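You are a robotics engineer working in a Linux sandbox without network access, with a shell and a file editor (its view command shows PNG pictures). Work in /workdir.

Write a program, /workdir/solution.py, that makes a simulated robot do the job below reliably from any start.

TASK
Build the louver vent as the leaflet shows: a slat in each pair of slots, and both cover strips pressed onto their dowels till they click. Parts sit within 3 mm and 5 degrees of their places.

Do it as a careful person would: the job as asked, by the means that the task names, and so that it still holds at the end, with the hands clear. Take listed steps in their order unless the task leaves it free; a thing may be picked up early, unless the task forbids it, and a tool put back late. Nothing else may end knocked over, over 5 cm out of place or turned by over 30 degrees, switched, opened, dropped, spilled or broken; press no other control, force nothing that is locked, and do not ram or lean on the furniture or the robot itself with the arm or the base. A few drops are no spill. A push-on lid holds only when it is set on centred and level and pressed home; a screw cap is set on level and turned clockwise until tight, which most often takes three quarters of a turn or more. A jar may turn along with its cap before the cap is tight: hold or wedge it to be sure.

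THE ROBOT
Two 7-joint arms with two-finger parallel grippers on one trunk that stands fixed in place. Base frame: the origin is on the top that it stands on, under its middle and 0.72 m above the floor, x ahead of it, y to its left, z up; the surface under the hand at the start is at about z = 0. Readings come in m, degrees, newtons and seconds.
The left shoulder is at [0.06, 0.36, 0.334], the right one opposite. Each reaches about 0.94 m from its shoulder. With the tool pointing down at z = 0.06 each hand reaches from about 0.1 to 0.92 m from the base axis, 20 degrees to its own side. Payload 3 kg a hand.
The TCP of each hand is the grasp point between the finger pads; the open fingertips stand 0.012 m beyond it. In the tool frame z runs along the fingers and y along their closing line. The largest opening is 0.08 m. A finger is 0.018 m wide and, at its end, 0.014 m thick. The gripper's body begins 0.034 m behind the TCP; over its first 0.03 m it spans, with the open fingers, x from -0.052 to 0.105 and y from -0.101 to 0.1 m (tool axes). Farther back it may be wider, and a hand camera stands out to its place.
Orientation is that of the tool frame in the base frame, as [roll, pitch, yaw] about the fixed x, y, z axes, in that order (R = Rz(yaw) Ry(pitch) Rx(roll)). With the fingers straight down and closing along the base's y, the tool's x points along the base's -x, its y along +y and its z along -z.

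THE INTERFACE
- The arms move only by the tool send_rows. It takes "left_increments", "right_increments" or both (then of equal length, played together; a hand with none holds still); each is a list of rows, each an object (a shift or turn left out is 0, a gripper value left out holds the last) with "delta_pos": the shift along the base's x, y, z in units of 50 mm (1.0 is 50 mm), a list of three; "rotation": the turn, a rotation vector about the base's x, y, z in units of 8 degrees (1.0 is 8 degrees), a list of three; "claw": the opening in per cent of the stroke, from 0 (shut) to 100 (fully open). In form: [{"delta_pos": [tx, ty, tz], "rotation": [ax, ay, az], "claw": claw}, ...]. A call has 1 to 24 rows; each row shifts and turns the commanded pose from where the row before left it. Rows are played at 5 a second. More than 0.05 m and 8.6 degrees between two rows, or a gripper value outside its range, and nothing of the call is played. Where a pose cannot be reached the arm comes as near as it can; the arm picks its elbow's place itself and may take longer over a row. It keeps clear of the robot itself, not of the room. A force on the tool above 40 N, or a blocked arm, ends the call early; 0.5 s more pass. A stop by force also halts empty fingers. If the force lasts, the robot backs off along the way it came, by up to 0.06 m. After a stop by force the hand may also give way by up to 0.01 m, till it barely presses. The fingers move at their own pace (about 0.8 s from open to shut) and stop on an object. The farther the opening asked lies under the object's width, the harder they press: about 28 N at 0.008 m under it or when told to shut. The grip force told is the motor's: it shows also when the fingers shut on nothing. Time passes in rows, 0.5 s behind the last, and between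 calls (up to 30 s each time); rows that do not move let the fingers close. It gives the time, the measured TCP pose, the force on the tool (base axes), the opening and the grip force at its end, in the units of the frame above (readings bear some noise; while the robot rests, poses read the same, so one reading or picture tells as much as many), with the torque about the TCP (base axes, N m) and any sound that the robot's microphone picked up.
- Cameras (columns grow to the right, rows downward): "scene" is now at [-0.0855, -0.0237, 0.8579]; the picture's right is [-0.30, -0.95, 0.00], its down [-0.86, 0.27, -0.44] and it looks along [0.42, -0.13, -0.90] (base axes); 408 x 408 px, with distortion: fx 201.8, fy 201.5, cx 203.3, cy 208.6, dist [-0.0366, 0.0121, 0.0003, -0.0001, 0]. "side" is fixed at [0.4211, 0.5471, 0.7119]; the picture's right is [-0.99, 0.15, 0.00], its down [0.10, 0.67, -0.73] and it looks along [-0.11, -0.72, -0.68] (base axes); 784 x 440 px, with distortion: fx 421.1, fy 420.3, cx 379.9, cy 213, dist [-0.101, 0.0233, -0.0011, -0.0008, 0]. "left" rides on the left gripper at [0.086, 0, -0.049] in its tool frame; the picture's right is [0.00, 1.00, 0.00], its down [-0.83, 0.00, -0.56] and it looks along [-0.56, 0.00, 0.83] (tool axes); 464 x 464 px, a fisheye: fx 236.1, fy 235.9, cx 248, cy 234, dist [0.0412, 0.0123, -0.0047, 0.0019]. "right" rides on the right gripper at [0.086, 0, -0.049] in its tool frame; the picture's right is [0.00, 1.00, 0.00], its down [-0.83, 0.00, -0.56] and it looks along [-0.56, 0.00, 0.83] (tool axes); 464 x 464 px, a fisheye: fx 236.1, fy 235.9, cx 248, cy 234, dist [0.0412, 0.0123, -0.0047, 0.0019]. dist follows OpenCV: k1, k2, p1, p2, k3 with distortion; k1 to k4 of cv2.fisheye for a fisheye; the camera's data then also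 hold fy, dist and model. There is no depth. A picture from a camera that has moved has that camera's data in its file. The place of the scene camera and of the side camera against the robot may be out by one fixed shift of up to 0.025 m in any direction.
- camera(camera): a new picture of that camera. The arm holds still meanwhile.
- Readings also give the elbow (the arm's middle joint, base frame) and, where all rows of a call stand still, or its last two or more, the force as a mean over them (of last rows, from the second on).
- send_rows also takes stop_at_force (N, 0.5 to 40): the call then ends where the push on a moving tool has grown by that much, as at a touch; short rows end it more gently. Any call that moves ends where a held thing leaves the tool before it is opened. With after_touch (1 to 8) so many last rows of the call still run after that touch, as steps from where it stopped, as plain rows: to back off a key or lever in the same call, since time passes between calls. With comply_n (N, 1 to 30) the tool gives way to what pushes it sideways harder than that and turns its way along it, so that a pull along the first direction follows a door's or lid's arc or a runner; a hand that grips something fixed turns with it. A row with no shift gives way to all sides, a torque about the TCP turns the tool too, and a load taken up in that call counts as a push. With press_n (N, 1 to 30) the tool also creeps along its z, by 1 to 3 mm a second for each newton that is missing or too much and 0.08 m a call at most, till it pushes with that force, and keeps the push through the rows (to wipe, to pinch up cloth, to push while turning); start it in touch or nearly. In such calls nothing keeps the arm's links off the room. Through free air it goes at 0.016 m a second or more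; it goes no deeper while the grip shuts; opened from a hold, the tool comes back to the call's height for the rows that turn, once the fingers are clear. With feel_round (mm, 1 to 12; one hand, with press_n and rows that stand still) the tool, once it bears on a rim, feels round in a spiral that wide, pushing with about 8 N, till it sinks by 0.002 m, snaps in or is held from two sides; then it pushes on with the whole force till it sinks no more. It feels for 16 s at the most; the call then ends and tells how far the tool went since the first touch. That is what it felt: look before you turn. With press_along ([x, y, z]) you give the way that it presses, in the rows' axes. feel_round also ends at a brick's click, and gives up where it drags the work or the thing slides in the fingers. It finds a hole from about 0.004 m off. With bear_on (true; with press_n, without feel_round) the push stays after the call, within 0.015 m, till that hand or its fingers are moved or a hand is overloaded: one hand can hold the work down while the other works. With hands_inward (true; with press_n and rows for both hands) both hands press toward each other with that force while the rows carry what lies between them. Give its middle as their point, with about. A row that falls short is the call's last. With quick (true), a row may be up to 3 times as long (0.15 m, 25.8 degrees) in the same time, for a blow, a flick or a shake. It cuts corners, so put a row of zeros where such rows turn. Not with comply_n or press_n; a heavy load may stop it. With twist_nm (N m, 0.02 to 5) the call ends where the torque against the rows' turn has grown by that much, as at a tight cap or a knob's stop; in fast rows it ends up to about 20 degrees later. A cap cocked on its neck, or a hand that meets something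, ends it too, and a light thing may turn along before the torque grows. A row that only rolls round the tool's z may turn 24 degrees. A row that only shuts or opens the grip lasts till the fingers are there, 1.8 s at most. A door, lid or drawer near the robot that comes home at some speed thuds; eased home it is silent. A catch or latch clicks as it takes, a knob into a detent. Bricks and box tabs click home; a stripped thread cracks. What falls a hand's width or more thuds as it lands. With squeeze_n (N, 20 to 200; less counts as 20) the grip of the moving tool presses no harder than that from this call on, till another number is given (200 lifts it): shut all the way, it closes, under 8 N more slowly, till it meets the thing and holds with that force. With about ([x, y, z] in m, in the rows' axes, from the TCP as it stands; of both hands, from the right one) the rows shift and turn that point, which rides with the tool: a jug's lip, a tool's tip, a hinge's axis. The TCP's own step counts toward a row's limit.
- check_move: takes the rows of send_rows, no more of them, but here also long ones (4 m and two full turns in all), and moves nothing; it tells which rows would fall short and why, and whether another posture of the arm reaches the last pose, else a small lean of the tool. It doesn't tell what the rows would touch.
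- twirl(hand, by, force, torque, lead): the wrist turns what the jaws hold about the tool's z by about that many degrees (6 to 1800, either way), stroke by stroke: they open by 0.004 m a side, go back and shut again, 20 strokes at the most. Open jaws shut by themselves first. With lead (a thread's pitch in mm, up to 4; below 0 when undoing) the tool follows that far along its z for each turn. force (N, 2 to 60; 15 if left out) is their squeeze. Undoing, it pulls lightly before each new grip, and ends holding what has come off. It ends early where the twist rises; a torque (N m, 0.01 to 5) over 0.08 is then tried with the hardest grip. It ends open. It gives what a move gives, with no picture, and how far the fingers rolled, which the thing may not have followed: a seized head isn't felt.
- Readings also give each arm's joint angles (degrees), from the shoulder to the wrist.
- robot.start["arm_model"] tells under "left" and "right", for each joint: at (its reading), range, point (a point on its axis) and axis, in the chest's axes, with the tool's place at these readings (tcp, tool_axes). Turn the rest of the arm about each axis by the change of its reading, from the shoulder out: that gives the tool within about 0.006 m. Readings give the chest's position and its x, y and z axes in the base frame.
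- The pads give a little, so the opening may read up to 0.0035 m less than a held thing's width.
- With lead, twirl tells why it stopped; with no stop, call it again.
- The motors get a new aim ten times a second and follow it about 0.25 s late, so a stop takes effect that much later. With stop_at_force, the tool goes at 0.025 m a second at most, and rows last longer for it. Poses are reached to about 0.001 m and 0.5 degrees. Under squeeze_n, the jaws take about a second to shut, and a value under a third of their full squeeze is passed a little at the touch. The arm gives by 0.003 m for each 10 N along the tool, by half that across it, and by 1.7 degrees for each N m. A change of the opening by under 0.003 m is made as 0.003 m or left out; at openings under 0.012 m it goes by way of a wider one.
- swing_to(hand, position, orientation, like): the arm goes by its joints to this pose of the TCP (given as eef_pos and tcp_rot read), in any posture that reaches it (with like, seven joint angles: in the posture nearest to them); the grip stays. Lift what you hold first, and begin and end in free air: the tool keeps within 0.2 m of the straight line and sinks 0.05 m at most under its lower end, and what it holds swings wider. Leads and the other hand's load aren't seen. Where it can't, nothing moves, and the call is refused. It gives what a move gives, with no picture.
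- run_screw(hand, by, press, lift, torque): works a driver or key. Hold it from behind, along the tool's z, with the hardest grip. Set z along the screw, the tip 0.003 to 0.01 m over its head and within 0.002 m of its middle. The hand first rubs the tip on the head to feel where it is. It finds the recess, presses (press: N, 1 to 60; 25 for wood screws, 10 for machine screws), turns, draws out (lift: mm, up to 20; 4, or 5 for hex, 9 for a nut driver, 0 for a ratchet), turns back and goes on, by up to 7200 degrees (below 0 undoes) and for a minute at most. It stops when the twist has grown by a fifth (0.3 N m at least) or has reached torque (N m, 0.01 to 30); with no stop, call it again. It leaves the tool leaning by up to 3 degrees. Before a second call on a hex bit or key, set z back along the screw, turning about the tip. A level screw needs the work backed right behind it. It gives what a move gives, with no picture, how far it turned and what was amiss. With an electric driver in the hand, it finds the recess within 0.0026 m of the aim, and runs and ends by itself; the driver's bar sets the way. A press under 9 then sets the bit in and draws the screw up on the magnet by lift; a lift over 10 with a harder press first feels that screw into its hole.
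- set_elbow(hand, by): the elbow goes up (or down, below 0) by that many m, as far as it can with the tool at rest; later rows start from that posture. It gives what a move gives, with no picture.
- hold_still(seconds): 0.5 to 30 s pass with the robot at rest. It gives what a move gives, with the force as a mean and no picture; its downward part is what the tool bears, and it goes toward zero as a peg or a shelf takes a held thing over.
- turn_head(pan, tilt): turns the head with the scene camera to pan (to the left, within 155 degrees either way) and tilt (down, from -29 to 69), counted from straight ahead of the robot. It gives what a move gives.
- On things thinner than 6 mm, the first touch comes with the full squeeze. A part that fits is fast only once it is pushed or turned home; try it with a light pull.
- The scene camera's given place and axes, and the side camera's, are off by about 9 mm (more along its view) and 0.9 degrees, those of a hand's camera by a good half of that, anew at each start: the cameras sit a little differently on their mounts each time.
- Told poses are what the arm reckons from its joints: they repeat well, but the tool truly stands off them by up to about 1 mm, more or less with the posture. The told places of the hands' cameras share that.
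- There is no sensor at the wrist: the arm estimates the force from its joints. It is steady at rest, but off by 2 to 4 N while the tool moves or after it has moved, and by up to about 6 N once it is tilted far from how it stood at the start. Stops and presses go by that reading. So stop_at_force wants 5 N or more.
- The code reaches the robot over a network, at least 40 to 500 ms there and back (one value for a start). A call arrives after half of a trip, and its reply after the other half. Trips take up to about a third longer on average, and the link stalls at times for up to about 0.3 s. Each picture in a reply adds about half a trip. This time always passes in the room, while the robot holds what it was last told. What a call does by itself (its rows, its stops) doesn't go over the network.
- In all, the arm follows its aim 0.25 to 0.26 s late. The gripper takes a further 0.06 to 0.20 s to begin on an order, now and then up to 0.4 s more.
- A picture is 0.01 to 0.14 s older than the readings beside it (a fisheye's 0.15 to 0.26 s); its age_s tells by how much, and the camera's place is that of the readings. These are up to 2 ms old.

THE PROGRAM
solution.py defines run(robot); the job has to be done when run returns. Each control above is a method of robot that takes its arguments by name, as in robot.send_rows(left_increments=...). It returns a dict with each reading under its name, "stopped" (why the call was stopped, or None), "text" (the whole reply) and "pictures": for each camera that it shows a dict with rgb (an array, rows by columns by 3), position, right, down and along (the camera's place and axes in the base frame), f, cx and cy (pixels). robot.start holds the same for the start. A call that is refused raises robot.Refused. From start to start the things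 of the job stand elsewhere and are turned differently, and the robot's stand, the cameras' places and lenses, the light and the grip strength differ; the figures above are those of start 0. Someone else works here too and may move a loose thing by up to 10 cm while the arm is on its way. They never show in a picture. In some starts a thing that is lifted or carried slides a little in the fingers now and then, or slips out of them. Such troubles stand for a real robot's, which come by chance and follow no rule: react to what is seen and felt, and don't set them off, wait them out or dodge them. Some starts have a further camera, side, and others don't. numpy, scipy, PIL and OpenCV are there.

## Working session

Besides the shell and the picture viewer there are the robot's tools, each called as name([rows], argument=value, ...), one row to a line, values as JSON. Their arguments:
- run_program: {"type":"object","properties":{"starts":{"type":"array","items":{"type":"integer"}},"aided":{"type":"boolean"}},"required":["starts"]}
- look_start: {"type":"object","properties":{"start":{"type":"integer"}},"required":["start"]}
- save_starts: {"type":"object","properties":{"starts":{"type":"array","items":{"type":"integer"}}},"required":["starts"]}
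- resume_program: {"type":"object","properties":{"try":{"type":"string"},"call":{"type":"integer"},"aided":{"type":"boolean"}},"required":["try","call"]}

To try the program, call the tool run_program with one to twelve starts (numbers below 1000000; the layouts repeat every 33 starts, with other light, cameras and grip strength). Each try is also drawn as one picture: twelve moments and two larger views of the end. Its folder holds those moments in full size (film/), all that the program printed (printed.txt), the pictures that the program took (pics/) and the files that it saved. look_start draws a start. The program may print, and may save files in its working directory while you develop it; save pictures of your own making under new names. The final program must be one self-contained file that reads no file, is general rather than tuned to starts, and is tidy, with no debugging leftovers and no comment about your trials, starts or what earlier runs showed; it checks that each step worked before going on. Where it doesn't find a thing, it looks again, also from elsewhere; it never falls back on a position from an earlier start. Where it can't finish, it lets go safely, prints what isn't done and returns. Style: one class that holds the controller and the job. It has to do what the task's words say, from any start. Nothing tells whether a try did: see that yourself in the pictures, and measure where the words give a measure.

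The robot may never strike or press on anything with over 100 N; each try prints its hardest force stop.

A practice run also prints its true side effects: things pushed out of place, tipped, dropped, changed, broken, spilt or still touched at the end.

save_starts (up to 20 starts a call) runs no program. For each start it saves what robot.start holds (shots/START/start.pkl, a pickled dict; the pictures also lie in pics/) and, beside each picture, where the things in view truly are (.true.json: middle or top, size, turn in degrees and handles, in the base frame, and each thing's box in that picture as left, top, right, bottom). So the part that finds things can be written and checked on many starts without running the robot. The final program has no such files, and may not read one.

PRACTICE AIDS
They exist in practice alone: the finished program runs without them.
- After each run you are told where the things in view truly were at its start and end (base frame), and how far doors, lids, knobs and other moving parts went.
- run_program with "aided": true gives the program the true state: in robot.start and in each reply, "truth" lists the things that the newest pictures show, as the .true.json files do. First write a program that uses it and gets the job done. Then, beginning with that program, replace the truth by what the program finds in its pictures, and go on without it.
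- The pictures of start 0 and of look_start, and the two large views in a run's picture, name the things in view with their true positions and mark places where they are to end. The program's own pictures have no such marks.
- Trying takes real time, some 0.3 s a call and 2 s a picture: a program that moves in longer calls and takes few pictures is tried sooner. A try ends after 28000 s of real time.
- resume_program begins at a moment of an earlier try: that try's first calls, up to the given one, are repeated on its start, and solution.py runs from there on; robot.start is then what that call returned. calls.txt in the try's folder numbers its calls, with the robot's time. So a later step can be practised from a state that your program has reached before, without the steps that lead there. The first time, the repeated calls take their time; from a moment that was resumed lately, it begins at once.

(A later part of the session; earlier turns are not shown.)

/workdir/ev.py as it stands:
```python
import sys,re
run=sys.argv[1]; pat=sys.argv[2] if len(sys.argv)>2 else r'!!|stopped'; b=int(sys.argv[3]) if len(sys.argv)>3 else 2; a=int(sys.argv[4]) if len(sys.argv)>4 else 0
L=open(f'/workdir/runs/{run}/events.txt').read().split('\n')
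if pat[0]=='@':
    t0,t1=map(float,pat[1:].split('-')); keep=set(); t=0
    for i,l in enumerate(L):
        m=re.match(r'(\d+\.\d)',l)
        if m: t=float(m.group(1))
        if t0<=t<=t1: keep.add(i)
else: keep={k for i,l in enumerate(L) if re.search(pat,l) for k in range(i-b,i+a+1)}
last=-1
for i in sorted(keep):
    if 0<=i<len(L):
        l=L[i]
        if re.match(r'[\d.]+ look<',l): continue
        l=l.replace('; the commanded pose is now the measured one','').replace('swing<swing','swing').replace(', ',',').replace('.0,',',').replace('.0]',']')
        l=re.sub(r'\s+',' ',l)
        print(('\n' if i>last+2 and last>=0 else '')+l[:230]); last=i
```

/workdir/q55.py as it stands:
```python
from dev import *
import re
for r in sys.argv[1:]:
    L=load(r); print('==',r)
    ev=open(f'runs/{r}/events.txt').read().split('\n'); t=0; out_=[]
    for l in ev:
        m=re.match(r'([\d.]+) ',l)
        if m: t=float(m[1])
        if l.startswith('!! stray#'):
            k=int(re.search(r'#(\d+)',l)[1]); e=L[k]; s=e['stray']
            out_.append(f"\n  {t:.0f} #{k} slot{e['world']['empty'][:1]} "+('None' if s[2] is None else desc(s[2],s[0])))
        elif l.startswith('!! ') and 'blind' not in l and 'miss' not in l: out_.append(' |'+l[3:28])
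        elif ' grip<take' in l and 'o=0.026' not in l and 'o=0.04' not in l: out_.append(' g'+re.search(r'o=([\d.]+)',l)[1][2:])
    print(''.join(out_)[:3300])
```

run_program(starts=[112,113,114,115,116,117,118,119,120,121,122,123])

```text
start 112: the program ran to its end; ended at 547 s after 391 calls; force stops 0; side effects: none; picture: runs/047_start112/film.png
truly, at the start (base frame, m): louver slat middle [0.446, 0.392, 0.031], turned -123.0 degrees; louver slat middle [0.425, 0.358, 0.031], turned -123.0 degrees; louver slat middle [0.403, 0.325, 0.031], turned -123.0 degrees; louver slat middle [0.381, 0.291, 0.031], turned -123.0 degrees; louver slat middle [0.365, -0.302, 0.031], turned -70.0 degrees; louver slat middle [0.379, -0.34, 0.031], turned -70.0 degrees; louver slat middle [0.392, -0.377, 0.031], turned -70.0 degrees; louver slat middle [0.406, -0.415, 0.031], turned -70.0 degrees; louver slat middle [0.419, -0.453, 0.031], turned -70.0 degrees; cover strip middle [0.102, 0.014, 0.006], turned 96.0 degrees; cover strip middle [0.232, 0.147, 0.006], turned -107.0 degrees; leaflet middle [0.693, 0.014, 0.133], turned -93.0 degrees; louver frame middle [0.445, -0.03, 0.023], turned -90.0 degrees; folding rule middle [0.73, -0.5, 0.017], turned -80.0 degrees; slat stand middle [0.392, -0.377, 0.012], turned 20.0 degrees; slat stand middle [0.414, 0.342, 0.012], turned -33.0 degrees
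truly, at the end (base frame, m): louver slat middle [0.445, 0.027, 0.02], turned -90.0 degrees; louver slat middle [0.445, 0.055, 0.02], turned -90.0 degrees; louver slat middle [0.445, -0.001, 0.02], turned -90.0 degrees; louver slat middle [0.445, -0.029, 0.02], turned -90.0 degrees; louver slat middle [0.445, -0.141, 0.02], turned -90.0 degrees; louver slat middle [0.445, -0.113, 0.02], turned -90.0 degrees; louver slat middle [0.445, 0.083, 0.02], turned -90.0 degrees; louver slat middle [0.445, -0.057, 0.02], turned -90.0 degrees; louver slat middle [0.445, -0.085, 0.02], turned -90.0 degrees; cover strip middle [0.362, -0.029, 0.042], turned -90.0 degrees; cover strip middle [0.528, -0.029, 0.042], turned -90.0 degrees
empty [] covers 2 forced 0 469s swing failed right [0.094 0.099 0.125]; 473s swing failed right [0.094 0.099 0.125]; 473s travel x

start 113: the program ran to its end; ended at 477 s after 368 calls; force stops 0; side effects: none; picture: runs/047_start113/film.png
truly, at the start (base frame, m): louver slat middle [0.32, 0.319, 0.031], turned -50.0 degrees; louver slat middle [0.346, 0.288, 0.031], turned -50.0 degrees; louver slat middle [0.371, 0.258, 0.031], turned -50.0 degrees; louver slat middle [0.397, 0.227, 0.031], turned -50.0 degrees; louver slat middle [0.404, -0.386, 0.031], turned -112.0 degrees; louver slat middle [0.389, -0.423, 0.031], turned -112.0 degrees; louver slat middle [0.374, -0.46, 0.031], turned -112.0 degrees; louver slat middle [0.359, -0.497, 0.031], turned -112.0 degrees; louver slat middle [0.344, -0.534, 0.031], turned -112.0 degrees; cover strip middle [0.13, -0.061, 0.006], turned 68.0 degrees; cover strip middle [0.264, -0.13, 0.006], turned -88.0 degrees; leaflet middle [0.71, -0.051, 0.133], turned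 -95.0 degrees; slat stand middle [0.374, -0.46, 0.012], turned -22.0 degrees; louver frame middle [0.445, -0.08, 0.023], turned -90.0 degrees; folding rule middle [0.73, -0.55, 0.017], turned -80.0 degrees; slat stand middle [0.359, 0.273, 0.012], turned 40.0 degrees
truly, at the end (base frame, m): louver slat middle [0.445, -0.079, 0.02], turned -90.0 degrees; louver slat middle [0.444, -0.107, 0.02], turned -90.0 degrees; louver slat middle [0.445, -0.135, 0.02], turned -90.0 degrees; louver slat middle [0.444, -0.163, 0.02], turned -90.0 degrees; louver slat middle [0.445, -0.191, 0.02], turned -90.0 degrees; louver slat middle [0.444, -0.051, 0.02], turned -90.0 degrees; louver slat middle [0.444, -0.023, 0.02], turned -90.0 degrees; louver slat middle [0.444, 0.005, 0.02], turned -90.0 degrees; louver slat middle [0.445, 0.033, 0.02], turned -90.0 degrees; cover strip middle [0.362, -0.079, 0.042], turned 90.0 degrees; cover strip middle [0.528, -0.079, 0.042], turned -90.0 degrees
empty [] covers 2 forced 0

start 114: the program ran to its end; ended at 633 s after 447 calls; force stops 0; side effects: none; picture: runs/047_start114/film.png
truly, at the start (base frame, m): louver slat middle [0.33, 0.429, 0.031], turned -124.0 degrees; louver slat middle [0.308, 0.395, 0.031], turned -124.0 degrees; louver slat middle [0.286, 0.362, 0.031], turned -124.0 degrees; louver slat middle [0.264, 0.329, 0.031], turned -124.0 degrees; louver slat middle [0.419, -0.268, 0.031], turned -67.0 degrees; louver slat middle [0.435, -0.305, 0.031], turned -67.0 degrees; louver slat middle [0.45, -0.341, 0.031], turned -67.0 degrees; louver slat middle [0.466, -0.378, 0.031], turned -67.0 degrees; louver slat middle [0.482, -0.415, 0.031], turned -67.0 degrees; cover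 strip middle [0.126, 0.116, 0.006], turned 106.0 degrees; cover strip middle [0.221, 0.047, 0.006], turned -89.0 degrees; leaflet middle [0.635, 0.065, 0.133], turned -90.0 degrees; slat stand middle [0.45, -0.341, 0.012], turned 23.0 degrees; folding rule middle [0.68, -0.45, 0.017], turned -80.0 degrees; louver frame middle [0.395, 0.02, 0.023], turned -90.0 degrees
truly, at the end (base frame, m): louver slat middle [0.395, 0.132, 0.02], turned -90.0 degrees; louver slat middle [0.395, 0.104, 0.02], turned -90.0 degrees; louver slat middle [0.394, 0.076, 0.02], turned -90.0 degrees; louver slat middle [0.395, 0.048, 0.02], turned -90.0 degrees; louver slat middle [0.395, -0.092, 0.02], turned -90.0 degrees; louver slat middle [0.395, -0.064, 0.02], turned -90.0 degrees; louver slat middle [0.395, -0.008, 0.02], turned -90.0 degrees; louver slat middle [0.394, 0.02, 0.02], turned -90.0 degrees; louver slat middle [0.395, -0.036, 0.02], turned -90.0 degrees; cover strip middle [0.312, 0.02, 0.042], turned 90.0 degrees; cover strip middle [0.478, 0.02, 0.042], turned -90.0 degrees
empty [] covers 2 forced 0 453s travel x; 475s travel x; 503s drag; 562s travel x

start 115: the program ran to its end; ended at 615 s after 444 calls; force stops 0; side effects: none; picture: runs/047_start115/film.png
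truly, at the start (base frame, m): louver slat middle [0.333, 0.329, 0.031], turned -90.0 degrees; louver slat middle [0.333, 0.289, 0.031], turned -90.0 degrees; louver slat middle [0.332, 0.249, 0.031], turned -90.0 degrees; louver slat middle [0.332, 0.209, 0.031], turned -90.0 degrees; louver slat middle [0.479, -0.369, 0.031], turned -64.0 degrees; louver slat middle [0.496, -0.405, 0.031], turned -64.0 degrees; louver slat middle [0.514, -0.441, 0.031], turned -64.0 degrees; louver slat middle [0.532, -0.477, 0.031], turned -64.0 degrees; louver slat middle [0.549, -0.513, 0.031], turned -64.0 degrees; cover strip middle [0.235, -0.216, 0.006], turned 81.0 degrees; cover strip middle [0.079, -0.085, 0.006], turned 87.0 degrees; leaflet middle [0.704, -0.074, 0.133], turned -93.0 degrees; louver frame middle [0.445, -0.08, 0.023], turned -90.0 degrees; slat stand middle [0.514, -0.441, 0.012], turned 26.0 degrees; folding rule middle [0.73, -0.55, 0.017], turned -80.0 degrees; slat stand middle [0.332, 0.269, 0.012], turned 0.0 degrees
truly, at the end (base frame, m): louver slat middle [0.445, -0.023, 0.02], turned -90.0 degrees; louver slat middle [0.445, -0.051, 0.02], turned -90.0 degrees; louver slat middle [0.445, -0.079, 0.02], turned -90.0 degrees; louver slat middle [0.445, -0.107, 0.02], turned -90.0 degrees; louver slat middle [0.445, -0.163, 0.02], turned -90.0 degrees; louver slat middle [0.445, -0.191, 0.02], turned -90.0 degrees; louver slat middle [0.445, -0.135, 0.02], turned -90.0 degrees; louver slat middle [0.445, 0.005, 0.02], turned -90.0 degrees; louver slat middle [0.445, 0.033, 0.02], turned -90.0 degrees; cover strip middle [0.528, -0.079, 0.042], turned 90.0 degrees; cover strip middle [0.362, -0.079, 0.042], turned -90.0 degrees
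empty [] covers 2 forced 0 382s insert_slat x

start 116: the program ran to its end; ended at 568 s after 441 calls; force stops 1, the hardest at 40 N; side effects: none; picture: runs/047_start116/film.png
truly, at the start (base frame, m): louver slat middle [0.33, 0.398, 0.031], turned -80.0 degrees; louver slat middle [0.337, 0.359, 0.031], turned -80.0 degrees; louver slat middle [0.344, 0.319, 0.031], turned -80.0 degrees; louver slat middle [0.35, 0.28, 0.031], turned -80.0 degrees; louver slat middle [0.457, -0.328, 0.031], turned -90.0 degrees; louver slat middle [0.457, -0.368, 0.031], turned -90.0 degrees; louver slat middle [0.457, -0.408, 0.031], turned -90.0 degrees; louver slat middle [0.458, -0.448, 0.031], turned -90.0 degrees; louver slat middle [0.458, -0.488, 0.031], turned -90.0 degrees; cover strip middle [0.193, 0.165, 0.006], turned -89.0 degrees; cover strip middle [0.225, -0.179, 0.006], turned -89.0 degrees; leaflet middle [0.703, -0.111, 0.133], turned -94.0 degrees; slat stand middle [0.457, -0.408, 0.012], turned 0.0 degrees; louver frame middle [0.445, -0.03, 0.023], turned -90.0 degrees; folding rule middle [0.73, -0.5, 0.017], turned -80.0 degrees; spring clamp middle [0.751, 0.436, 0.012], turned -98.0 degrees
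truly, at the end (base frame, m): louver slat middle [0.445, 0.083, 0.02], turned -90.0 degrees; louver slat middle [0.445, -0.001, 0.02], turned -90.0 degrees; louver slat middle [0.445, -0.029, 0.02], turned -90.0 degrees; louver slat middle [0.445, -0.057, 0.02], turned -90.0 degrees; louver slat middle [0.445, -0.141, 0.02], turned -90.0 degrees; louver slat middle [0.445, -0.113, 0.02], turned -90.0 degrees; louver slat middle [0.445, -0.085, 0.02], turned -90.0 degrees; louver slat middle [0.445, 0.027, 0.02], turned -90.0 degrees; louver slat middle [0.445, 0.055, 0.02], turned -90.0 degrees; cover strip middle [0.528, -0.03, 0.042], turned -90.0 degrees; cover strip middle [0.362, -0.03, 0.042], turned -90.0 degrees
empty [] covers 2 forced 0 215s insert_slat x; 509s HIT bear<press_strip<build_strips

start 117: the program ran to its end; ended at 485 s after 383 calls; force stops 0; side effects: none; picture: runs/047_start117/film.png
truly, at the start (base frame, m): louver slat middle [0.568, 0.331, 0.031], turned -105.0 degrees; louver slat middle [0.557, 0.292, 0.031], turned -105.0 degrees; louver slat middle [0.546, 0.254, 0.031], turned -105.0 degrees; louver slat middle [0.536, 0.215, 0.031], turned -105.0 degrees; louver slat middle [0.432, -0.343, 0.031], turned -122.0 degrees; louver slat middle [0.411, -0.377, 0.031], turned -122.0 degrees; louver slat middle [0.39, -0.411, 0.031], turned -122.0 degrees; louver slat middle [0.37, -0.445, 0.031], turned -122.0 degrees; louver slat middle [0.349, -0.479, 0.031], turned -122.0 degrees; cover strip middle [0.144, 0.034, 0.006], turned 113.0 degrees; cover strip middle [0.257, -0.104, 0.006], turned -90.0 degrees; slat stand middle [0.39, -0.411, 0.012], turned -32.0 degrees; louver frame middle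 [0.445, -0.03, 0.023], turned -90.0 degrees; slat stand middle [0.552, 0.273, 0.012], turned -15.0 degrees; leaflet middle [0.7, -0.127, 0.133], turned -89.0 degrees; folding rule middle [0.73, -0.5, 0.017], turned -80.0 degrees
truly, at the end (base frame, m): louver slat middle [0.445, -0.029, 0.02], turned -90.0 degrees; louver slat middle [0.444, -0.057, 0.02], turned -90.0 degrees; louver slat middle [0.445, -0.085, 0.02], turned -90.0 degrees; louver slat middle [0.445, -0.113, 0.02], turned -90.0 degrees; louver slat middle [0.445, -0.141, 0.02], turned -90.0 degrees; louver slat middle [0.445, -0.001, 0.02], turned -90.0 degrees; louver slat middle [0.444, 0.027, 0.02], turned -90.0 degrees; louver slat middle [0.445, 0.055, 0.02], turned -90.0 degrees; louver slat middle [0.445, 0.083, 0.02], turned -90.0 degrees; cover strip middle [0.362, -0.029, 0.042], turned 90.0 degrees; cover strip middle [0.528, -0.029, 0.042], turned -90.0 degrees
empty [] covers 2 forced 0

start 118: the program ran to its end; ended at 492 s after 377 calls; force stops 0; side effects: none; picture: runs/047_start118/film.png
truly, at the start (base frame, m): louver slat middle [0.509, 0.356, 0.031], turned -52.0 degrees; louver slat middle [0.534, 0.325, 0.031], turned -52.0 degrees; louver slat middle [0.558, 0.293, 0.031], turned -52.0 degrees; louver slat middle [0.583, 0.261, 0.031], turned -52.0 degrees; louver slat middle [0.437, -0.292, 0.031], turned -112.0 degrees; louver slat middle [0.422, -0.329, 0.031], turned -112.0 degrees; louver slat middle [0.407, -0.366, 0.031], turned -112.0 degrees; louver slat middle [0.392, -0.403, 0.031], turned -112.0 degrees; louver slat middle [0.378, -0.44, 0.031], turned -112.0 degrees; cover strip middle [0.148, 0.057, 0.006], turned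 94.0 degrees; cover strip middle [0.276, 0.035, 0.006], turned 85.0 degrees; leaflet middle [0.701, -0.045, 0.133], turned -86.0 degrees; slat stand middle [0.407, -0.366, 0.012], turned -22.0 degrees; louver frame middle [0.445, -0.03, 0.023], turned -90.0 degrees; slat stand middle [0.546, 0.309, 0.012], turned 38.0 degrees; folding rule middle [0.73, -0.5, 0.017], turned -80.0 degrees
truly, at the end (base frame, m): louver slat middle [0.445, -0.001, 0.02], turned -90.0 degrees; louver slat middle [0.445, -0.029, 0.02], turned -90.0 degrees; louver slat middle [0.445, -0.057, 0.02], turned -90.0 degrees; louver slat middle [0.445, 0.027, 0.02], turned -90.0 degrees; louver slat middle [0.445, -0.141, 0.02], turned -90.0 degrees; louver slat middle [0.445, -0.113, 0.02], turned -90.0 degrees; louver slat middle [0.445, -0.085, 0.02], turned -90.0 degrees; louver slat middle [0.445, 0.055, 0.02], turned -90.0 degrees; louver slat middle [0.445, 0.083, 0.02], turned -90.0 degrees; cover strip middle [0.362, -0.03, 0.042], turned 90.0 degrees; cover strip middle [0.528, -0.03, 0.042], turned 90.0 degrees
empty [] covers 2 forced 0

start 119: the program ran to its end; ended at 562 s after 435 calls; force stops 0; side effects: none; picture: runs/047_start119/film.png
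truly, at the start (base frame, m): louver slat middle [0.39, 0.451, 0.031], turned -120.0 degrees; louver slat middle [0.37, 0.416, 0.031], turned -120.0 degrees; louver slat middle [0.351, 0.381, 0.031], turned -120.0 degrees; louver slat middle [0.331, 0.346, 0.031], turned -120.0 degrees; louver slat middle [0.412, -0.229, 0.031], turned -82.0 degrees; louver slat middle [0.417, -0.269, 0.031], turned -82.0 degrees; louver slat middle [0.423, -0.308, 0.031], turned -82.0 degrees; louver slat middle [0.428, -0.348, 0.031], turned -82.0 degrees; louver slat middle [0.434, -0.387, 0.031], turned -82.0 degrees; cover strip middle [0.149, -0.022, 0.006], turned 77.0 degrees; cover strip middle [0.262, -0.073, 0.006], turned 77.0 degrees; leaflet middle [0.701, 0.09, 0.133], turned -89.0 degrees; louver frame middle [0.445, 0.07, 0.023], turned -90.0 degrees; slat stand middle [0.423, -0.308, 0.012], turned 8.0 degrees; folding rule middle [0.73, -0.4, 0.017], turned -80.0 degrees; slat stand middle [0.36, 0.399, 0.012], turned -30.0 degrees
truly, at the end (base frame, m): louver slat middle [0.446, 0.155, 0.02], turned -90.0 degrees; louver slat middle [0.446, 0.183, 0.02], turned -90.0 degrees; louver slat middle [0.445, 0.127, 0.02], turned -90.0 degrees; louver slat middle [0.445, 0.099, 0.02], turned -90.0 degrees; louver slat middle [0.445, -0.041, 0.02], turned -90.0 degrees; louver slat middle [0.445, -0.013, 0.02], turned -90.0 degrees; louver slat middle [0.445, 0.015, 0.02], turned -90.0 degrees; louver slat middle [0.445, 0.043, 0.02], turned -90.0 degrees; louver slat middle [0.445, 0.071, 0.02], turned -90.0 degrees; cover strip middle [0.362, 0.07, 0.042], turned 90.0 degrees; cover strip middle [0.528, 0.07, 0.042], turned 90.0 degrees
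empty [] covers 2 forced 0 331s insert_slat x

start 120: the program ran to its end; ended at 692 s after 542 calls; force stops 0; side effects: none; picture: runs/047_start120/film.png
truly, at the start (base frame, m): louver slat middle [0.434, 0.395, 0.031], turned -74.0 degrees; louver slat middle [0.445, 0.357, 0.031], turned -74.0 degrees; louver slat middle [0.456, 0.318, 0.031], turned -74.0 degrees; louver slat middle [0.467, 0.28, 0.031], turned -74.0 degrees; louver slat middle [0.416, -0.32, 0.031], turned -77.0 degrees; louver slat middle [0.425, -0.359, 0.031], turned -77.0 degrees; louver slat middle [0.433, -0.398, 0.031], turned -77.0 degrees; louver slat middle [0.442, -0.437, 0.031], turned -77.0 degrees; louver slat middle [0.45, -0.476, 0.031], turned -77.0 degrees; cover strip middle [0.137, 0.027, 0.006], turned -103.0 degrees; cover strip middle [0.28, -0.056, 0.006], turned -93.0 degrees; leaflet middle [0.704, -0.002, 0.133], turned -91.0 degrees; slat stand middle [0.433, -0.398, 0.012], turned 13.0 degrees; louver frame middle [0.445, -0.03, 0.023], turned -90.0 degrees; slat stand middle [0.45, 0.338, 0.012], turned 16.0 degrees; folding rule middle [0.73, -0.5, 0.017], turned -80.0 degrees
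truly, at the end (base frame, m): louver slat middle [0.446, 0.083, 0.02], turned -90.0 degrees; louver slat middle [0.445, 0.055, 0.02], turned -90.0 degrees; louver slat middle [0.446, -0.057, 0.02], turned -90.0 degrees; louver slat middle [0.445, -0.085, 0.02], turned -90.0 degrees; louver slat middle [0.446, -0.141, 0.02], turned -90.0 degrees; louver slat middle [0.445, -0.113, 0.02], turned -90.0 degrees; louver slat middle [0.445, -0.029, 0.02], turned -90.0 degrees; louver slat middle [0.445, 0.027, 0.02], turned -90.0 degrees; louver slat middle [0.445, -0.001, 0.02], turned -90.0 degrees; cover strip middle [0.528, -0.029, 0.042], turned -90.0 degrees; cover strip middle [0.362, -0.029, 0.042], turned -90.0 degrees
empty [] covers 2 forced 0 160s slat_is_home x; 222s slat_is_home x; 274s take x; 333s insert_slat x

start 121: the program ran to its end; ended at 479 s after 380 calls; force stops 0; side effects: none; picture: runs/047_start121/film.png
truly, at the start (base frame, m): louver slat middle [0.34, 0.433, 0.031], turned -103.0 degrees; louver slat middle [0.331, 0.395, 0.031], turned -103.0 degrees; louver slat middle [0.322, 0.356, 0.031], turned -103.0 degrees; louver slat middle [0.313, 0.317, 0.031], turned -103.0 degrees; louver slat middle [0.405, -0.27, 0.031], turned -102.0 degrees; louver slat middle [0.397, -0.309, 0.031], turned -102.0 degrees; louver slat middle [0.389, -0.348, 0.031], turned -102.0 degrees; louver slat middle [0.38, -0.387, 0.031], turned -102.0 degrees; louver slat middle [0.372, -0.427, 0.031], turned -102.0 degrees; cover strip middle [0.133, 0.004, 0.006], turned -80.0 degrees; cover strip middle [0.227, 0.022, 0.006], turned -86.0 degrees; leaflet middle [0.673, 0.057, 0.133], turned -91.0 degrees; folding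 rule middle [0.68, -0.45, 0.017], turned -80.0 degrees; louver frame middle [0.395, 0.02, 0.023], turned -90.0 degrees; slat stand middle [0.326, 0.375, 0.012], turned -13.0 degrees; slat stand middle [0.389, -0.348, 0.012], turned -12.0 degrees
truly, at the end (base frame, m): louver slat middle [0.396, 0.132, 0.02], turned -90.0 degrees; louver slat middle [0.396, 0.048, 0.02], turned -90.0 degrees; louver slat middle [0.396, 0.02, 0.02], turned -90.0 degrees; louver slat middle [0.395, -0.008, 0.02], turned -90.0 degrees; louver slat middle [0.395, -0.092, 0.02], turned -90.0 degrees; louver slat middle [0.395, -0.064, 0.02], turned -90.0 degrees; louver slat middle [0.396, -0.036, 0.02], turned -90.0 degrees; louver slat middle [0.396, 0.076, 0.02], turned -90.0 degrees; louver slat middle [0.396, 0.104, 0.02], turned -90.0 degrees; cover strip middle [0.313, 0.02, 0.042], turned -90.0 degrees; cover strip middle [0.479, 0.02, 0.042], turned -90.0 degrees
empty [] covers 2 forced 0

start 122: the program ran to its end; ended at 688 s after 426 calls; force stops 0; side effects: none; picture: runs/047_start122/film.png
truly, at the start (base frame, m): louver slat middle [0.449, 0.447, 0.031], turned -81.0 degrees; louver slat middle [0.455, 0.408, 0.031], turned -81.0 degrees; louver slat middle [0.461, 0.368, 0.031], turned -81.0 degrees; louver slat middle [0.468, 0.329, 0.031], turned -81.0 degrees; louver slat middle [0.552, -0.279, 0.031], turned -116.0 degrees; louver slat middle [0.535, -0.315, 0.031], turned -116.0 degrees; louver slat middle [0.518, -0.351, 0.031], turned -116.0 degrees; louver slat middle [0.5, -0.387, 0.031], turned -116.0 degrees; louver slat middle [0.483, -0.423, 0.031], turned -116.0 degrees; cover strip middle [0.12, 0.001,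 0.006], turned -79.0 degrees; cover strip middle [0.275, 0.091, 0.006], turned -90.0 degrees; slat stand middle [0.518, -0.351, 0.012], turned -26.0 degrees; leaflet middle [0.701, 0.081, 0.133], turned -83.0 degrees; folding rule middle [0.73, -0.45, 0.017], turned -80.0 degrees; louver frame middle [0.445, 0.02, 0.023], turned -90.0 degrees; slat stand middle [0.458, 0.388, 0.012], turned 9.0 degrees
truly, at the end (base frame, m): louver slat middle [0.444, 0.133, 0.02], turned -90.0 degrees; louver slat middle [0.444, 0.105, 0.02], turned -90.0 degrees; louver slat middle [0.444, 0.077, 0.02], turned -90.0 degrees; louver slat middle [0.445, 0.049, 0.02], turned -90.0 degrees; louver slat middle [0.444, -0.091, 0.02], turned -90.0 degrees; louver slat middle [0.445, -0.063, 0.02], turned -90.0 degrees; louver slat middle [0.444, -0.035, 0.02], turned -90.0 degrees; louver slat middle [0.445, -0.007, 0.02], turned -90.0 degrees; louver slat middle [0.444, 0.021, 0.02], turned -90.0 degrees; cover strip middle [0.361, 0.021, 0.042], turned -90.0 degrees; cover strip middle [0.527, 0.021, 0.042], turned -90.0 degrees
empty [] covers 2 forced 0 336s slat_is_home x; 395s SLIP; 398s take x

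start 123: the program ran to its end; ended at 495 s after 361 calls; force stops 0; side effects: none; picture: runs/047_start123/film.png
truly, at the start (base frame, m): louver slat middle [0.575, 0.391, 0.031], turned -120.0 degrees; louver slat middle [0.555, 0.357, 0.031], turned -120.0 degrees; louver slat middle [0.535, 0.322, 0.031], turned -120.0 degrees; louver slat middle [0.515, 0.288, 0.031], turned -120.0 degrees; louver slat middle [0.344, -0.278, 0.031], turned -83.0 degrees; louver slat middle [0.349, -0.318, 0.031], turned -83.0 degrees; louver slat middle [0.354, -0.358, 0.031], turned -83.0 degrees; louver slat middle [0.359, -0.397, 0.031], turned -83.0 degrees; louver slat middle [0.364, -0.437, 0.031], turned -83.0 degrees; cover strip middle [0.149, 0.096, 0.006], turned -106.0 degrees; cover strip middle [0.255, -0.024, 0.006], turned -87.0 degrees; slat stand middle [0.354, -0.358, 0.012], turned 7.0 degrees; leaflet middle [0.692, -0.075, 0.133], turned -89.0 degrees; louver frame middle [0.445, -0.03, 0.023], turned -90.0 degrees; slat stand middle [0.545, 0.34, 0.012], turned -30.0 degrees; folding rule middle [0.73, -0.5, 0.017], turned -80.0 degrees
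truly, at the end (base frame, m): louver slat middle [0.444, 0.027, 0.02], turned -90.0 degrees; louver slat middle [0.445, -0.001, 0.02], turned -90.0 degrees; louver slat middle [0.445, -0.029, 0.02], turned -90.0 degrees; louver slat middle [0.445, -0.057, 0.02], turned -90.0 degrees; louver slat middle [0.445, -0.141, 0.02], turned -90.0 degrees; louver slat middle [0.445, -0.113, 0.02], turned -90.0 degrees; louver slat middle [0.445, -0.085, 0.02], turned -90.0 degrees; louver slat middle [0.444, 0.083, 0.02], turned -90.0 degrees; louver slat middle [0.445, 0.055, 0.02], turned -90.0 degrees; cover strip middle [0.362, -0.03, 0.042], turned -90.0 degrees; cover strip middle [0.528, -0.029, 0.042], turned -90.0 degrees
empty [] covers 2 forced 0
```

```bash
cd /workdir && python3 q55.py 047_start120 047_start122 047_start115 047_start119 047_start116| cut -c1-300; python3 ev.py 047_start120 @148-162 | cut -c1-200; echo; python3 ev.py 047_start120 @208-224 | cut -c1-200; echo;  python3 ev.py 047_start122 @322-338 | cut -c1-200; echo; python3 ev.py 047_start116 @498-516 | cut -c1-260
```

```text
== 047_start120
 g0053 g0053 g0053 |slat_is_home x
  178 #24 slot[2] [446.8,-98.6,40.9] yaw-2.2 pitch8.2 roll45.6 g0067 |slat_is_home x
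  242 #30 slot[2] [448.7,-95.4,31.7] yaw-13.6 pitch14.1 roll40.5 g0065 g0254 |take x
  295 #34 slot[2] [449.0,-101.9,32.4] yaw-19.2 pitch14.2 roll38.7 g0067 |insert_slat x
  358 #40 slot[2] [359.6,-29.5,55.7] yaw-89.8 pitch0.2 roll-89.4 g005 g0053 g0053 g0053 g0053 g0053 g0053 g0252 g0252
== 047_start122
 g0053 g0053 g0053 g0053 g0053 g0053 |slat_is_home x
  364 #34 slot[5] [444.6,34.4,34.5] yaw2.2 pitch2.6 roll-47.2 g0054 |SLIP |take x
  422 #38 slot[5] [447.7,47.9,18.1] yaw0.1 pitch2.0 roll-43.5 g0053 g0053 g0053 g0252 g0252
== 047_start115
 g0053 g0053 g0053 g0053 g0053 g0053 g0053 g0053 g0053 |insert_slat x
  420 #41 slot[8] [547.3,-511.3,37.5] yaw26.2 pitch-3.6 roll-85.1 g0053 g0252 g0252
== 047_start119
 g0053 g0053 g0053 g0053 g0053 g0053 g0053 g0053 |insert_slat x
  364 #38 slot[7] [390.1,452.2,33.1] yaw-29.3 pitch-0.3 roll-80.0 g0053 g0053 g0252 g0252
== 047_start116
 g0053 g0053 g0053 g0053 g0053 |insert_slat x
  247 #30 slot[4] [344.4,318.7,33.9] yaw10.3 pitch-0.2 roll-86.1 g0053 g0053 g0053 g0053 g0053 g0251 |HIT bear<press_strip<buil g0251
148.4 move<settle<insert_slat r [446.1,-119.9,72.1] [150.1,-0.4,179.8] F=[0.9,0.7,0.7] o=0.0053 q=[-32,30,58,149,41,4,-20] 
149.6 move<settle<insert_slat r [446.3,-120.7,71.6] [150.1,-0.4,-179.7] F=[0.8,1.4,0.8] o=0.0053 q=[-32,30,58,149,41,4,-20] 
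150.7 move<settle<insert_slat r [446.3,-120.5,71.7] [150.1,-0.4,-179.7] F=[0.9,1.4,0.3] o=0.0053 q=[-32,30,58,149,41,4,-20] 
152.1 move<insert_slat<build_slats r [446.2,-114.7,63.2] [150.2,0.5,179.8] F=[-3.5,-4.7,8.3] o=0.0053 q=[-30,33,57,149,41,1,-20] 
154.6 move<insert_slat<build_slats r [446.7,-114.1,63] [149.9,0.3,-179.9] F=[-0.7,-2.1,7.3] o=0.0053 q=[-30,33,57,148,40,1,-21] 
156.0 grip<insert_slat<build_slats r [446.6,-114.2,62.9] [149.9,0.4,-179.9] F=[0.7,0.8,-1.7] o=0.0125 q=[-30,33,57,148,40,1,-21] 
156.8 insert_slat<build_slats<run r [446.6,-114.2,63] [149.9,0.4,-179.9] F=[0.7,0.8,-1.8] o=0.0125 q=[-30,33,57,148,40,1,-21] 
157.9 move<insert_slat<build_slats r [446.6,-125.5,80.7] [149.9,-0.1,-179.9] F=[1.6,0,-1.3] o=0.0122 q=[-34,28,61,150,41,6,-20] 
159.1 move<slat_is_home<build_slats r [446.6,-85.2,125.6] [150,-0.1,-179.8] F=[1.2,0,1.6] o=0.0122 q=[-34,20,66,148,43,11,-13] 
159.8 look#20 slat_is_home right
 fit n=390 met=0.94 [-0.1 0.9 0.4] [ 0. -0. 0.]
!! slat_is_home x
161.3 grip<look_round<find_stray r [446.6,-85.5,125.2] [149.9,-0.1,-179.8] F=[1.1,0,1.6] o=0.0799 q=[-34,20,66,148,43,11,-13] 

208.4 move<sweep<<genexpr> r [456.5,-119.9,104.6] [148.9,-5.2,-176.8] F=[0.7,-0.7,-0.8] o=0.005 q=[27,12,0,143,65,34,-33] 
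209.2 move<bring<insert_slat r [456.7,-118.6,87.7] [148.9,-5.2,-176.9] F=[0.2,-0.2,-0.3] o=0.005 q=[26,15,0,142,67,33,-36] 
209.9 look#25 present right
 fit n=112 met=0.61 [0.5 0.1 2.6] [-0. -0.4 0.1]
 fit n=112 met=0.59 [0.1 0.1 1.2] [-0. -0.2 0. ]
 fit n=390 met=0.97 [ 1. 0.5 -0.1] [ 0. -0. -0.]
211.2 move<settle<insert_slat r [457.8,-127,77.7] [147.9,-5.5,-176.2] F=[0.3,-1,0.5] o=0.005 q=[28,17,-3,141,69,35,-40] 
212.4 move<settle<insert_slat r [457,-126.8,77.5] [147.9,-5.5,-176.2] F=[1.2,-0.6,0.9] o=0.005 q=[28,17,-2,141,69,35,-40] 
213.7 move<insert_slat<build_slats r [458,-120.6,67.8] [147.8,-5.7,-176.5] F=[1.7,-2.8,6] o=0.005 q=[28,19,-2,140,71,34,-40] 
216.3 move<insert_slat<build_slats r [458.5,-120,67.5] [147.7,-5.5,-176.4] F=[2,-2.6,6.2] o=0.005 q=[28,19,-2,140,71,34,-41] 
217.7 grip<insert_slat<build_slats r [458.5,-120.2,67.4] [147.7,-5.4,-176.5] F=[1.4,-0.4,0.9] o=0.0122 q=[28,19,-2,140,71,34,-41] 
218.4 insert_slat<build_slats<run r [458.5,-120.2,67.4] [147.7,-5.4,-176.5] F=[1.3,-0.5,0.9] o=0.0122 q=[28,19,-2,140,71,34,-41] 
219.6 move<insert_slat<build_slats r [456.3,-131.6,86.1] [147.7,-5.4,-176.5] F=[2.9,0.9,1.6] o=0.012 q=[27,15,-3,142,68,35,-39] 
220.7 move<slat_is_home<build_slats r [457,-92,124.4] [147.8,-5.5,-176.5] F=[1,-0.4,0.4] o=0.012 q=[30,11,-1,141,64,35,-29] 
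221.5 look#26 slat_is_home right
 fit n=390 met=0.96 [0.3 0.7 0. ] [ 0. -0. 0.]
!! slat_is_home x
222.6 move<withdraw<look_round r [446,-91.7,124.5] [147.7,-5.4,-176.4] F=[3.1,-1.1,0.1] o=0.012 q=[30,10,0,143,65,35,-30] 
223.9 grip<look_round<find_stray r [446.1,-91.7,124.4] [147.7,-5.4,-176.4] F=[3.1,-1.2,0.1] o=0.0794 q=[30,10,-1,143,65,35,-30] 

322.1 move<sweep<<genexpr> l [444.8,16.4,105.2] [-150,0,-0.2] F=[2.4,0,0.7] o=0.0053 q=[34,27,14,116,-29,64,-113] 
323.2 move<bring<insert_slat l [445.4,16.4,85.7] [-150.1,-0.1,-0.2] F=[0.3,0.2,1.1] o=0.0053 q=[34,30,14,116,-30,63,-112] 
324.2 look#29 present left
 fit n=112 met=0.83 [-0.2 -0.2 0.5] [ 0. -0.1 -0. ]
 fit n=112 met=0.83 [ 0. -0. 0.] [ 0. -0. 0.]
 fit n=390 met=0.92 [-0.4 -0.1 0.2] [ 0.1 0.1 -0. ]
326.2 move<settle<insert_slat l [445.3,12.5,72.4] [-148.9,-0.1,0.2] F=[2.7,-1.2,0.4] o=0.0053 q=[35,32,14,114,-31,64,-110] 
327.7 move<settle<insert_slat l [445.2,12.2,72.6] [-148.9,-0.1,0.2] F=[2.4,1.3,1.7] o=0.0053 q=[35,32,14,114,-31,64,-110] 
329.4 move<insert_slat<build_slats l [444.7,19.3,60.9] [-148.8,0.1,0.2] F=[1.3,-0.7,2.9] o=0.0053 q=[35,33,13,114,-32,62,-110] 
331.1 grip<insert_slat<build_slats l [444.7,19.2,60.8] [-148.8,0.1,0.2] F=[1.8,-1.4,2.7] o=0.0122 q=[35,33,13,114,-32,62,-110] 
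332.3 insert_slat<build_slats<run l [444.7,19.3,60.8] [-148.8,0.1,0.2] F=[1.6,-0.9,2.8] o=0.0122 q=[35,33,13,114,-32,62,-110] 
333.7 move<insert_slat<build_slats l [444.2,7.1,81.1] [-148.8,0,0.2] F=[0.9,0.3,2] o=0.0122 q=[35,32,14,113,-30,65,-111] 
335.3 move<slat_is_home<build_slats l [444.1,46.8,124.8] [-149,-0.1,0] F=[4.8,-0.7,1.2] o=0.0122 q=[32,22,15,120,-29,65,-114] 
336.4 look#30 slat_is_home left
 fit n=390 met=0.87 [-0.7 0.2 -0.1] [0.1 0.2 0. ]
!! slat_is_home x

499.0 move<press_strip<build_strips r [527.6,-30.3,74.6] [179.5,0,-90.4] F=[-0.3,-0.2,-0.9] o=0.0 q=[40,28,-5,122,5,30,-58] 
500.9 move<press_strip<build_strips r [527.1,-29.7,61.6] [179.6,0.1,-90.3] F=[-1.1,0.7,0.2] o=0.0 q=[40,30,-4,122,5,29,-58] ["stopped in row 7 (right hand): the force on the tool changed by as much as was asked; the commanded pose
503.3 bear<press_strip<build_strips r [527,-29.5,61.3] [179.9,0.2,-90.4] F=[-2,-0.6,15.6] o=0.0 q=[40,30,-4,122,5,28,-58] 
505.7 bear<press_strip<build_strips r [527,-30,60.1] [-180,0.2,-90.4] F=[-4.4,-0.7,24.6] o=0.0 q=[40,30,-4,122,5,28,-58] ['heard: snap']
508.1 bear<press_strip<build_strips r [527,-30,60.1] [-179.9,0.3,-90.4] F=[-3.6,0.5,30.1] o=0.0 q=[40,30,-4,122,5,28,-58] 
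509.1 bear<press_strip<build_strips r [526.4,-30.4,60.5] [180,0.2,-90.4] F=[0.1,1.1,0.4] o=0.0 q=[40,30,-4,122,5,28,-58] ['stopped in row 3 (right hand): the force on the tool passed its limit at 40 N (the readings are from after 
!! HIT bear<press_strip<build_strips
509.9 move<lift_off<press_strip r [526,-30.6,90] [180,0.2,-90.4] F=[-1.1,0.7,0] o=0.0 q=[40,26,-4,123,4,31,-57] 
511.4 grip<fetch<fetch_or_drag l [340.2,359.9,660.1] [-179.9,-20,180] F=[-0.9,-0.4,1] o=0.0337 q=[0,-24,0,90,0,133,0] 
513.0 move<withdraw<park r [445.1,-29.8,125.4] [-179.8,0.3,-90.4] F=[-0.2,0.6,1.2] o=0.0 q=[44,13,-3,136,2,30,-50] 
```

```bash
cd /workdir && cat q51.py; cat src/30_arm.py
```

```text
import re,glob,sys,numpy as np
from scipy.spatial.transform import Rotation as R
np.set_printoptions(suppress=True,precision=1,linewidth=200)
rows=[]
def P(l):
    m=re.findall(r'\[([-\d., ]+)\]',l); return [np.array(eval(x)) for x in m[:4]]
for f in sorted(sum((glob.glob(f'runs/{p}*/events.txt') for p in sys.argv[1:]),[])):
    A=open(f).read().split('\n')
    I=[i for i,l in enumerate(A) if re.match(r'[\d.]+ \S+ [lr] \[',l)]
    for n,(i,k) in enumerate(zip(I,I[1:])):
        a,b=A[i],A[k]
        if 'settle<insert_slat' in a and ' move<insert_slat' in b:
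            pa,pb=P(a),P(b); M=R.from_euler('xyz',pa[1],degrees=True).as_matrix()
            d=(pb[0]-pa[0])@M; F=(pb[2]-pa[2])@M
            ns=sum('settle<insert_slat' in A[I[n-q]] for q in range(4))
            nxt=[]
            for l in A[k+1:k+30]:
                if '<fetch' in l or 'look_round' in l: break
                nxt.append(l)
            t='\n'.join(nxt)
            g=[l for l in nxt if ' grip<insert_slat' in l]
            Fr=(pb[2]-P(g[0])[2])@M if g else F*np.nan
            res=('WEDGE ' if 'slat_is_home x' in t else '')+('ABORT ' if 'insert_slat x' in t else '')+('PUSH ' if t.count('slat_is_home l')+t.count('slat_is_home r')>0 and t.count('look#')>1 else '')+('wiggle ' if ' move<insert_slat' in A[I[n+2]] and g else '')
            forced=any('forced' in l for l in A[max(i-12,0):k+3])
            rows.append((f.split('/')[1],a.split()[0],a.split()[2],d,F,Fr,ns,res,forced))
rows=[r for r in rows if not r[8]]
print(len(rows))
F=np.array([r[4] for r in rows]); n=np.linalg.norm(F,axis=1)
print(np.histogram(n,[0,1,2,3,4,5,6,7,8,9,10,11,13,20,50])[0])
print('x',np.histogram(abs(F[:,0]),[0,1,2,3,4,5,6,50])[0],'y',np.histogram(abs(F[:,1]),[0,1,2,3,4,5,6,50])[0],'z',np.histogram(-F[:,2],[-9,0,1,2,3,4,5,6,50])[0])
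print('settles',np.bincount([r[6] for r in rows]))
for r in rows:
    if -r[4][2]>4 or r[7]: print(*r[:3],'d',r[3],'F',r[4],'Frel',r[5],r[6],r[7])


class LouverJob:
    """Drives both arms and their cameras through the job."""

    def __init__(self, robot):
        self.robot = robot
        self.state = robot.start
        self.aim = {hand: self.tool(hand) for hand in HANDS}
        self.arm = {hand: self.read_arm(hand) for hand in HANDS}
        self.mount = {hand: self.read_mount(hand) for hand in HANDS}
        self.parked, self.heard, self.bench_colour = {}, "", {}
        self.frame, self.frames, self.bench, self.leaflet = None, {}, None, None
        self.slats, self.strips, self.grooves, self.empty, self.covers = [], [], [], list(range(SLOTS)), []
        self.lost, self.put_off, self.barred, self.searched, self.tried = None, [], [], [], []
        self.chance = np.random.default_rng(0)

    # ---------------------------------------------------------------- the arms' reach

    def read_arm(self, hand):
        model, chest = self.state["arm_model"][hand], np.array(self.state["chest position"])
        axes, points = np.array(model["axis"]), np.array(model["point"]) + chest
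        return SimpleNamespace(
            at=np.array(model["at"]), limits=np.array(model["range"]), points=points, shoulder=points[0],
            axes=axes / np.linalg.norm(axes, axis=1, keepdims=True),
            tool=rigid(np.array(model["tool_axes"]), model["tcp"] + chest))

    def read_mount(self, hand):
        picture = self.state["pictures"][hand]
        camera = rigid([picture["right"], picture["down"], picture["along"]], picture["position"])
        return inv(self.tool(hand)) @ camera

    def forward(self, hand, joints):
        """The tool's pose and its Jacobian at these joint angles."""
        arm, pose, points, axes = self.arm[hand], np.eye(4), [], []
        turns = Rotation.from_rotvec(arm.axes * (joints - arm.at)[:, None], degrees=True).as_matrix()
        for point, axis, rotation in zip(arm.points, arm.axes, turns):
            points.append(carry(pose, point))
            axes.append(pose[:3, :3] @ axis)
            step = shift(*(point - rotation @ point))
            step[:3, :3] = rotation
            pose = pose @ step
        pose, axes = pose @ arm.tool, np.array(axes)
        return pose, np.vstack([np.cross(axes, pose[:3, 3] - points).T, 0.3 * axes.T])

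    def posture(self, hand, pose):
        """The joint angles that reach a pose with the elbow upright, or None."""
        arm = self.arm[hand]
        joints = np.array([0.0, 10.0, 0.0, 125.0, 0.0, 45.0, 0.0])
        joints[0] = arm.axes[0, 2] * heading(pose[:3, 3] - arm.shoulder)
        start = self.forward(hand, joints)[0]
        joints[6] = -arm.axes[0, 2] * (heading(pose[:3, 0]) - heading(start[:3, 0]))
        middle = arm.limits[6].mean()
        joints[6] = (joints[6] - middle + 180) % 360 - 180 + middle
        for _ in range(25):
            reached, jacobian = self.forward(hand, joints)
            move, rotation = between(reached, pose)
            error = np.r_[move, 0.3 * np.radians(rotation)]
            if np.linalg.norm(error) < 0.001:
                return joints
            jacobian[:, 2] = 0
            step = np.degrees(jacobian.T @ np.linalg.solve(jacobian @ jacobian.T + 1e-4 * np.eye(6), error))
            joints = joints + step / max(1.0, np.abs(step).max() / 20)
        return None

    def strain(self, hand, *poses):
        """0 for poses in easy reach, about 1 at the edge of it, infinite beyond it or against the robot."""
        worst, limits, wanted = 0.0, self.arm[hand].limits, np.array([30, 20, 30, 14, 40, 30, 35])
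        for pose in poses:
            body = carry(pose, BODY_POINTS)
            if (np.hypot(body[:, 0], body[:, 1]) < np.where(body[:, 2] < 0.09, 0.056, 0.03)).any():
                return math.inf
            if any((np.linalg.norm((body - arm.shoulder)[:, :2], axis=1) < 0.106).any() for arm in self.arm.values()):
                return math.inf
            joints = self.posture(hand, pose)
            if joints is None:
                return math.inf
            near_limit = np.max(1 - np.minimum(joints - limits[:, 0], limits[:, 1] - joints) / wanted) / 0.85
            stretched, wrist_straight = (55 - joints[3]) / 30, (14 - joints[5]) / 20
            forearm = np.linspace(self.arm[hand].shoulder, carry(pose, (0, 0, -0.21)), 20)
            round_trunk = min(0.9, (0.13 - np.hypot(forearm[:, 0], forearm[:, 1]).min()) / 0.07)
            near_other = (0.25 - np.linalg.norm((forearm[-1] - self.arm[self.other(hand)].shoulder)[:2])) / 0.06
            worst = max(worst, near_limit, stretched, wrist_straight, round_trunk, near_other)
        return worst if worst < 1 else math.inf

    # ---------------------------------------------------------------- moving

    def tool(self, hand):
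        return shift(*self.state[hand + "_eef_pos"]) @ turn("xyz", self.state[hand + "_tcp_rot"])

    def opening(self, hand):
        return self.state[hand + "_opening"]

    def force(self, hand):
        return np.array(self.state[hand + "_contact_force"])

    @staticmethod
    def rows(start, poses, step, angle):
        rows = []
        for pose in poses:
            move, rotation = between(start, pose)
            count = max(1, math.ceil(max(np.linalg.norm(move) / step, np.linalg.norm(rotation) / angle)))
            rows += [{"delta_pos": (move / count / 0.05).tolist(), "rotation": (rotation / count / 8).tolist()}
                     for _ in range(count)]
            start = pose
        return rows

    def note(self, reply):
        self.state = reply
        self.heard += str(reply.get("heard") or "")

    def send(self, hand, rows, **options):
        try:
            self.note(self.robot.send_rows(**{hand + "_increments": rows}, **options))
        except self.robot.Refused as reason:
            self.state = {**self.state, "stopped": str(reason)}

    def arrived(self, hand, aim):
        distance, rotation = apart(self.tool(hand), aim)
        there = not self.state["stopped"] and distance < 0.008 and rotation < 3
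        self.aim[hand] = aim if there and "out of reach" not in self.state["text"] else self.tool(hand)
        self.parked.pop(hand, None)
        return there

    def move(self, hand, *poses, step=0.03, angle=7.5, **options):
        """Goes through the poses in straight lines; tells whether the last one was reached."""
        rows = self.rows(self.aim[hand], poses, step, angle)
        for first in range(0, len(rows), 24):
            batch, aim = rows[first:first + 24], self.aim[hand]
            for row in batch:
                aim = stepped(aim, np.multiply(row["delta_pos"], 0.05), np.multiply(row["rotation"], 8))
            self.send(hand, batch, **options)
            if not self.arrived(hand, aim):
                return False
        return True

    def swing(self, hand, pose):
        """Goes to a pose by the joints, with the elbow upright."""
        joints = self.posture(hand, pose)
        if joints is None:
            return False
        orientation = Rotation.from_matrix(pose[:3, :3]).as_euler("xyz", degrees=True)
        try:
            self.note(self.robot.swing_to(
                hand=hand, position=pose[:3, 3].tolist(), orientation=orientation.tolist(), like=joints.tolist()))
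        except self.robot.Refused:
            return False
        return self.arrived(hand, pose)

    def settle(self, hand, pose, tolerance=0.0004):
        """Goes to a pose in free air and trims it until the arm reads it; each try comes in along the tool."""
        aim = pose
        for _ in range(4):
            self.move(hand, aim @ shift(z=-0.004), aim, aim, step=0.015)
            move, rotation = between(self.tool(hand), pose)
            blocked = np.linalg.norm(move) > 0.003
            if blocked or np.linalg.norm((move @ pose[:3, :3])[:2]) < tolerance and np.linalg.norm(rotation) < 0.2:
                break
            aim = stepped(aim, 0.7 * move, 0.7 * rotation)

    def grip(self, hand, opening):
        self.send(hand, [{"claw": opening / 0.0008}])

    @staticmethod
    def other(hand):
        return HANDS[1 - HANDS.index(hand)]

    def gate(self, hand, pose, height=SWING):
        """The pose above this one from which the hand moves clear of the parts, the robot and the leaflet."""
        pose = at_height(pose, max(pose[2, 3], height))
        if self.frame is None or pose[2, 3] > 0.3:
            return pose
        beyond = (pose[:3, 3] - self.frame[:3, 3]) @ self.away()
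        back = max(beyond, 0) if np.hypot(*pose[:2, 3]) > 0.25 else np.hypot(*pose[:2, 3]) - 0.25
        gate = shift(*-back * self.away()) @ pose
        out = (gate[:3, 3] - self.arm[self.other(hand)].shoulder) * (1, 1, 0)
        gate = shift(*out * max(0.26 / np.linalg.norm(out) - 1, 0)) @ gate
        return gate if self.strain(hand, gate) < math.inf else pose

    def away(self):
        """The direction across the frame that leads away from the robot."""
        return self.frame[:3, 1] * np.sign(self.frame[:3, 1] @ self.frame[:3, 3])

    def withdraw(self, hand, height=SWING):
        here, gate = self.aim[hand], self.gate(hand, self.aim[hand], height)
        return apart(here, gate)[0] < 0.002 or self.move(hand, at_height(here, gate[2, 3]), gate)

    def travel(self, hand, goal):
        """Swings across the bench to a goal, with the other arm out of the way."""
        self.park(self.other(hand))
        self.withdraw(hand)
        gate = self.gate(hand, goal)
        halfway = stepped(self.aim[hand], *np.divide(between(self.aim[hand], gate), 2))
        if not (self.swing(hand, gate) or self.swing(hand, halfway) and self.swing(hand, gate)):
            return False
        return apart(gate, goal)[0] < 0.001 or self.move(hand, at_height(goal, gate[2, 3]), goal)

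    def sweep(self, hand, grip, goal):
        """Takes a held part straight to a goal, turning it about its middle the way that the wrist can follow."""
        start, joints = self.aim[hand] @ grip, self.posture(hand, goal @ inv(grip))
        if joints is None:
            return False
        change, yaw = joints - self.state[hand + "_joint angles"], heading(goal[:, 0]) - heading(start[:, 0])
        yaw += 360 * round((self.arm[hand].axes[0, 2] * (change[0] - change[6]) - yaw) / 360)
        move, tilt = between(start, stepped(goal, 0, (0, 0, -yaw)))
        shares = np.linspace(0, 1, 2 + int(abs(yaw) / 21))[1:]
        path = [stepped(stepped(start, share * move, share * tilt), 0, (0, 0, share * yaw)) for share in shares]
        return self.move(hand, *(pose @ inv(grip) for pose in path))

    def bring(self, plan, *places):
        """Carries the held part low over the places and down to the last one; tells whether it got there."""
        hand, tool = plan.hand, inv(plan.grip)
        self.park(self.other(hand))
        if not self.withdraw(hand, CARRY):
            return False
        if all(self.sweep(hand, plan.grip, raised(place, max(CARRY - (place @ tool)[2, 3], 0))) for place in places):
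            return apart(self.aim[hand], places[-1] @ tool)[0] < 0.001 or self.move(hand, places[-1] @ tool)
        return plan.size != STRIP and self.opening(hand) > 0.003 and self.travel(hand, places[-1] @ tool)

    def bear(self, hand, rows, force, **options):
        """Pushes down with a force through the rows."""
        self.send(hand, rows, press_n=force, press_along=[0, 0, -1], **options)
        self.aim[hand] = self.tool(hand)

    def lift_off(self, hand):
        """Takes the push away and lifts the hand clear."""
        for _ in range(2):
            self.move(hand, raised(self.aim[hand], 0.03), step=0.035)
            self.aim[hand] = self.tool(hand)
            if not self.state["stopped"]:
                break

    def park(self, hand, height=PARK):
        """Raises a hand in front of its shoulder, out of the other's way."""
        if self.parked.get(hand) != height:
            x, y, _ = self.arm[hand].shoulder
            pose = shift(x + 0.28, y, height) @ DOWN @ turn("y", 20)
            self.withdraw(hand)
            if self.swing(hand, pose) or self.move(hand, raised(self.aim[hand], 0.15)) and self.swing(hand, pose):
                self.parked[hand] = height
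```

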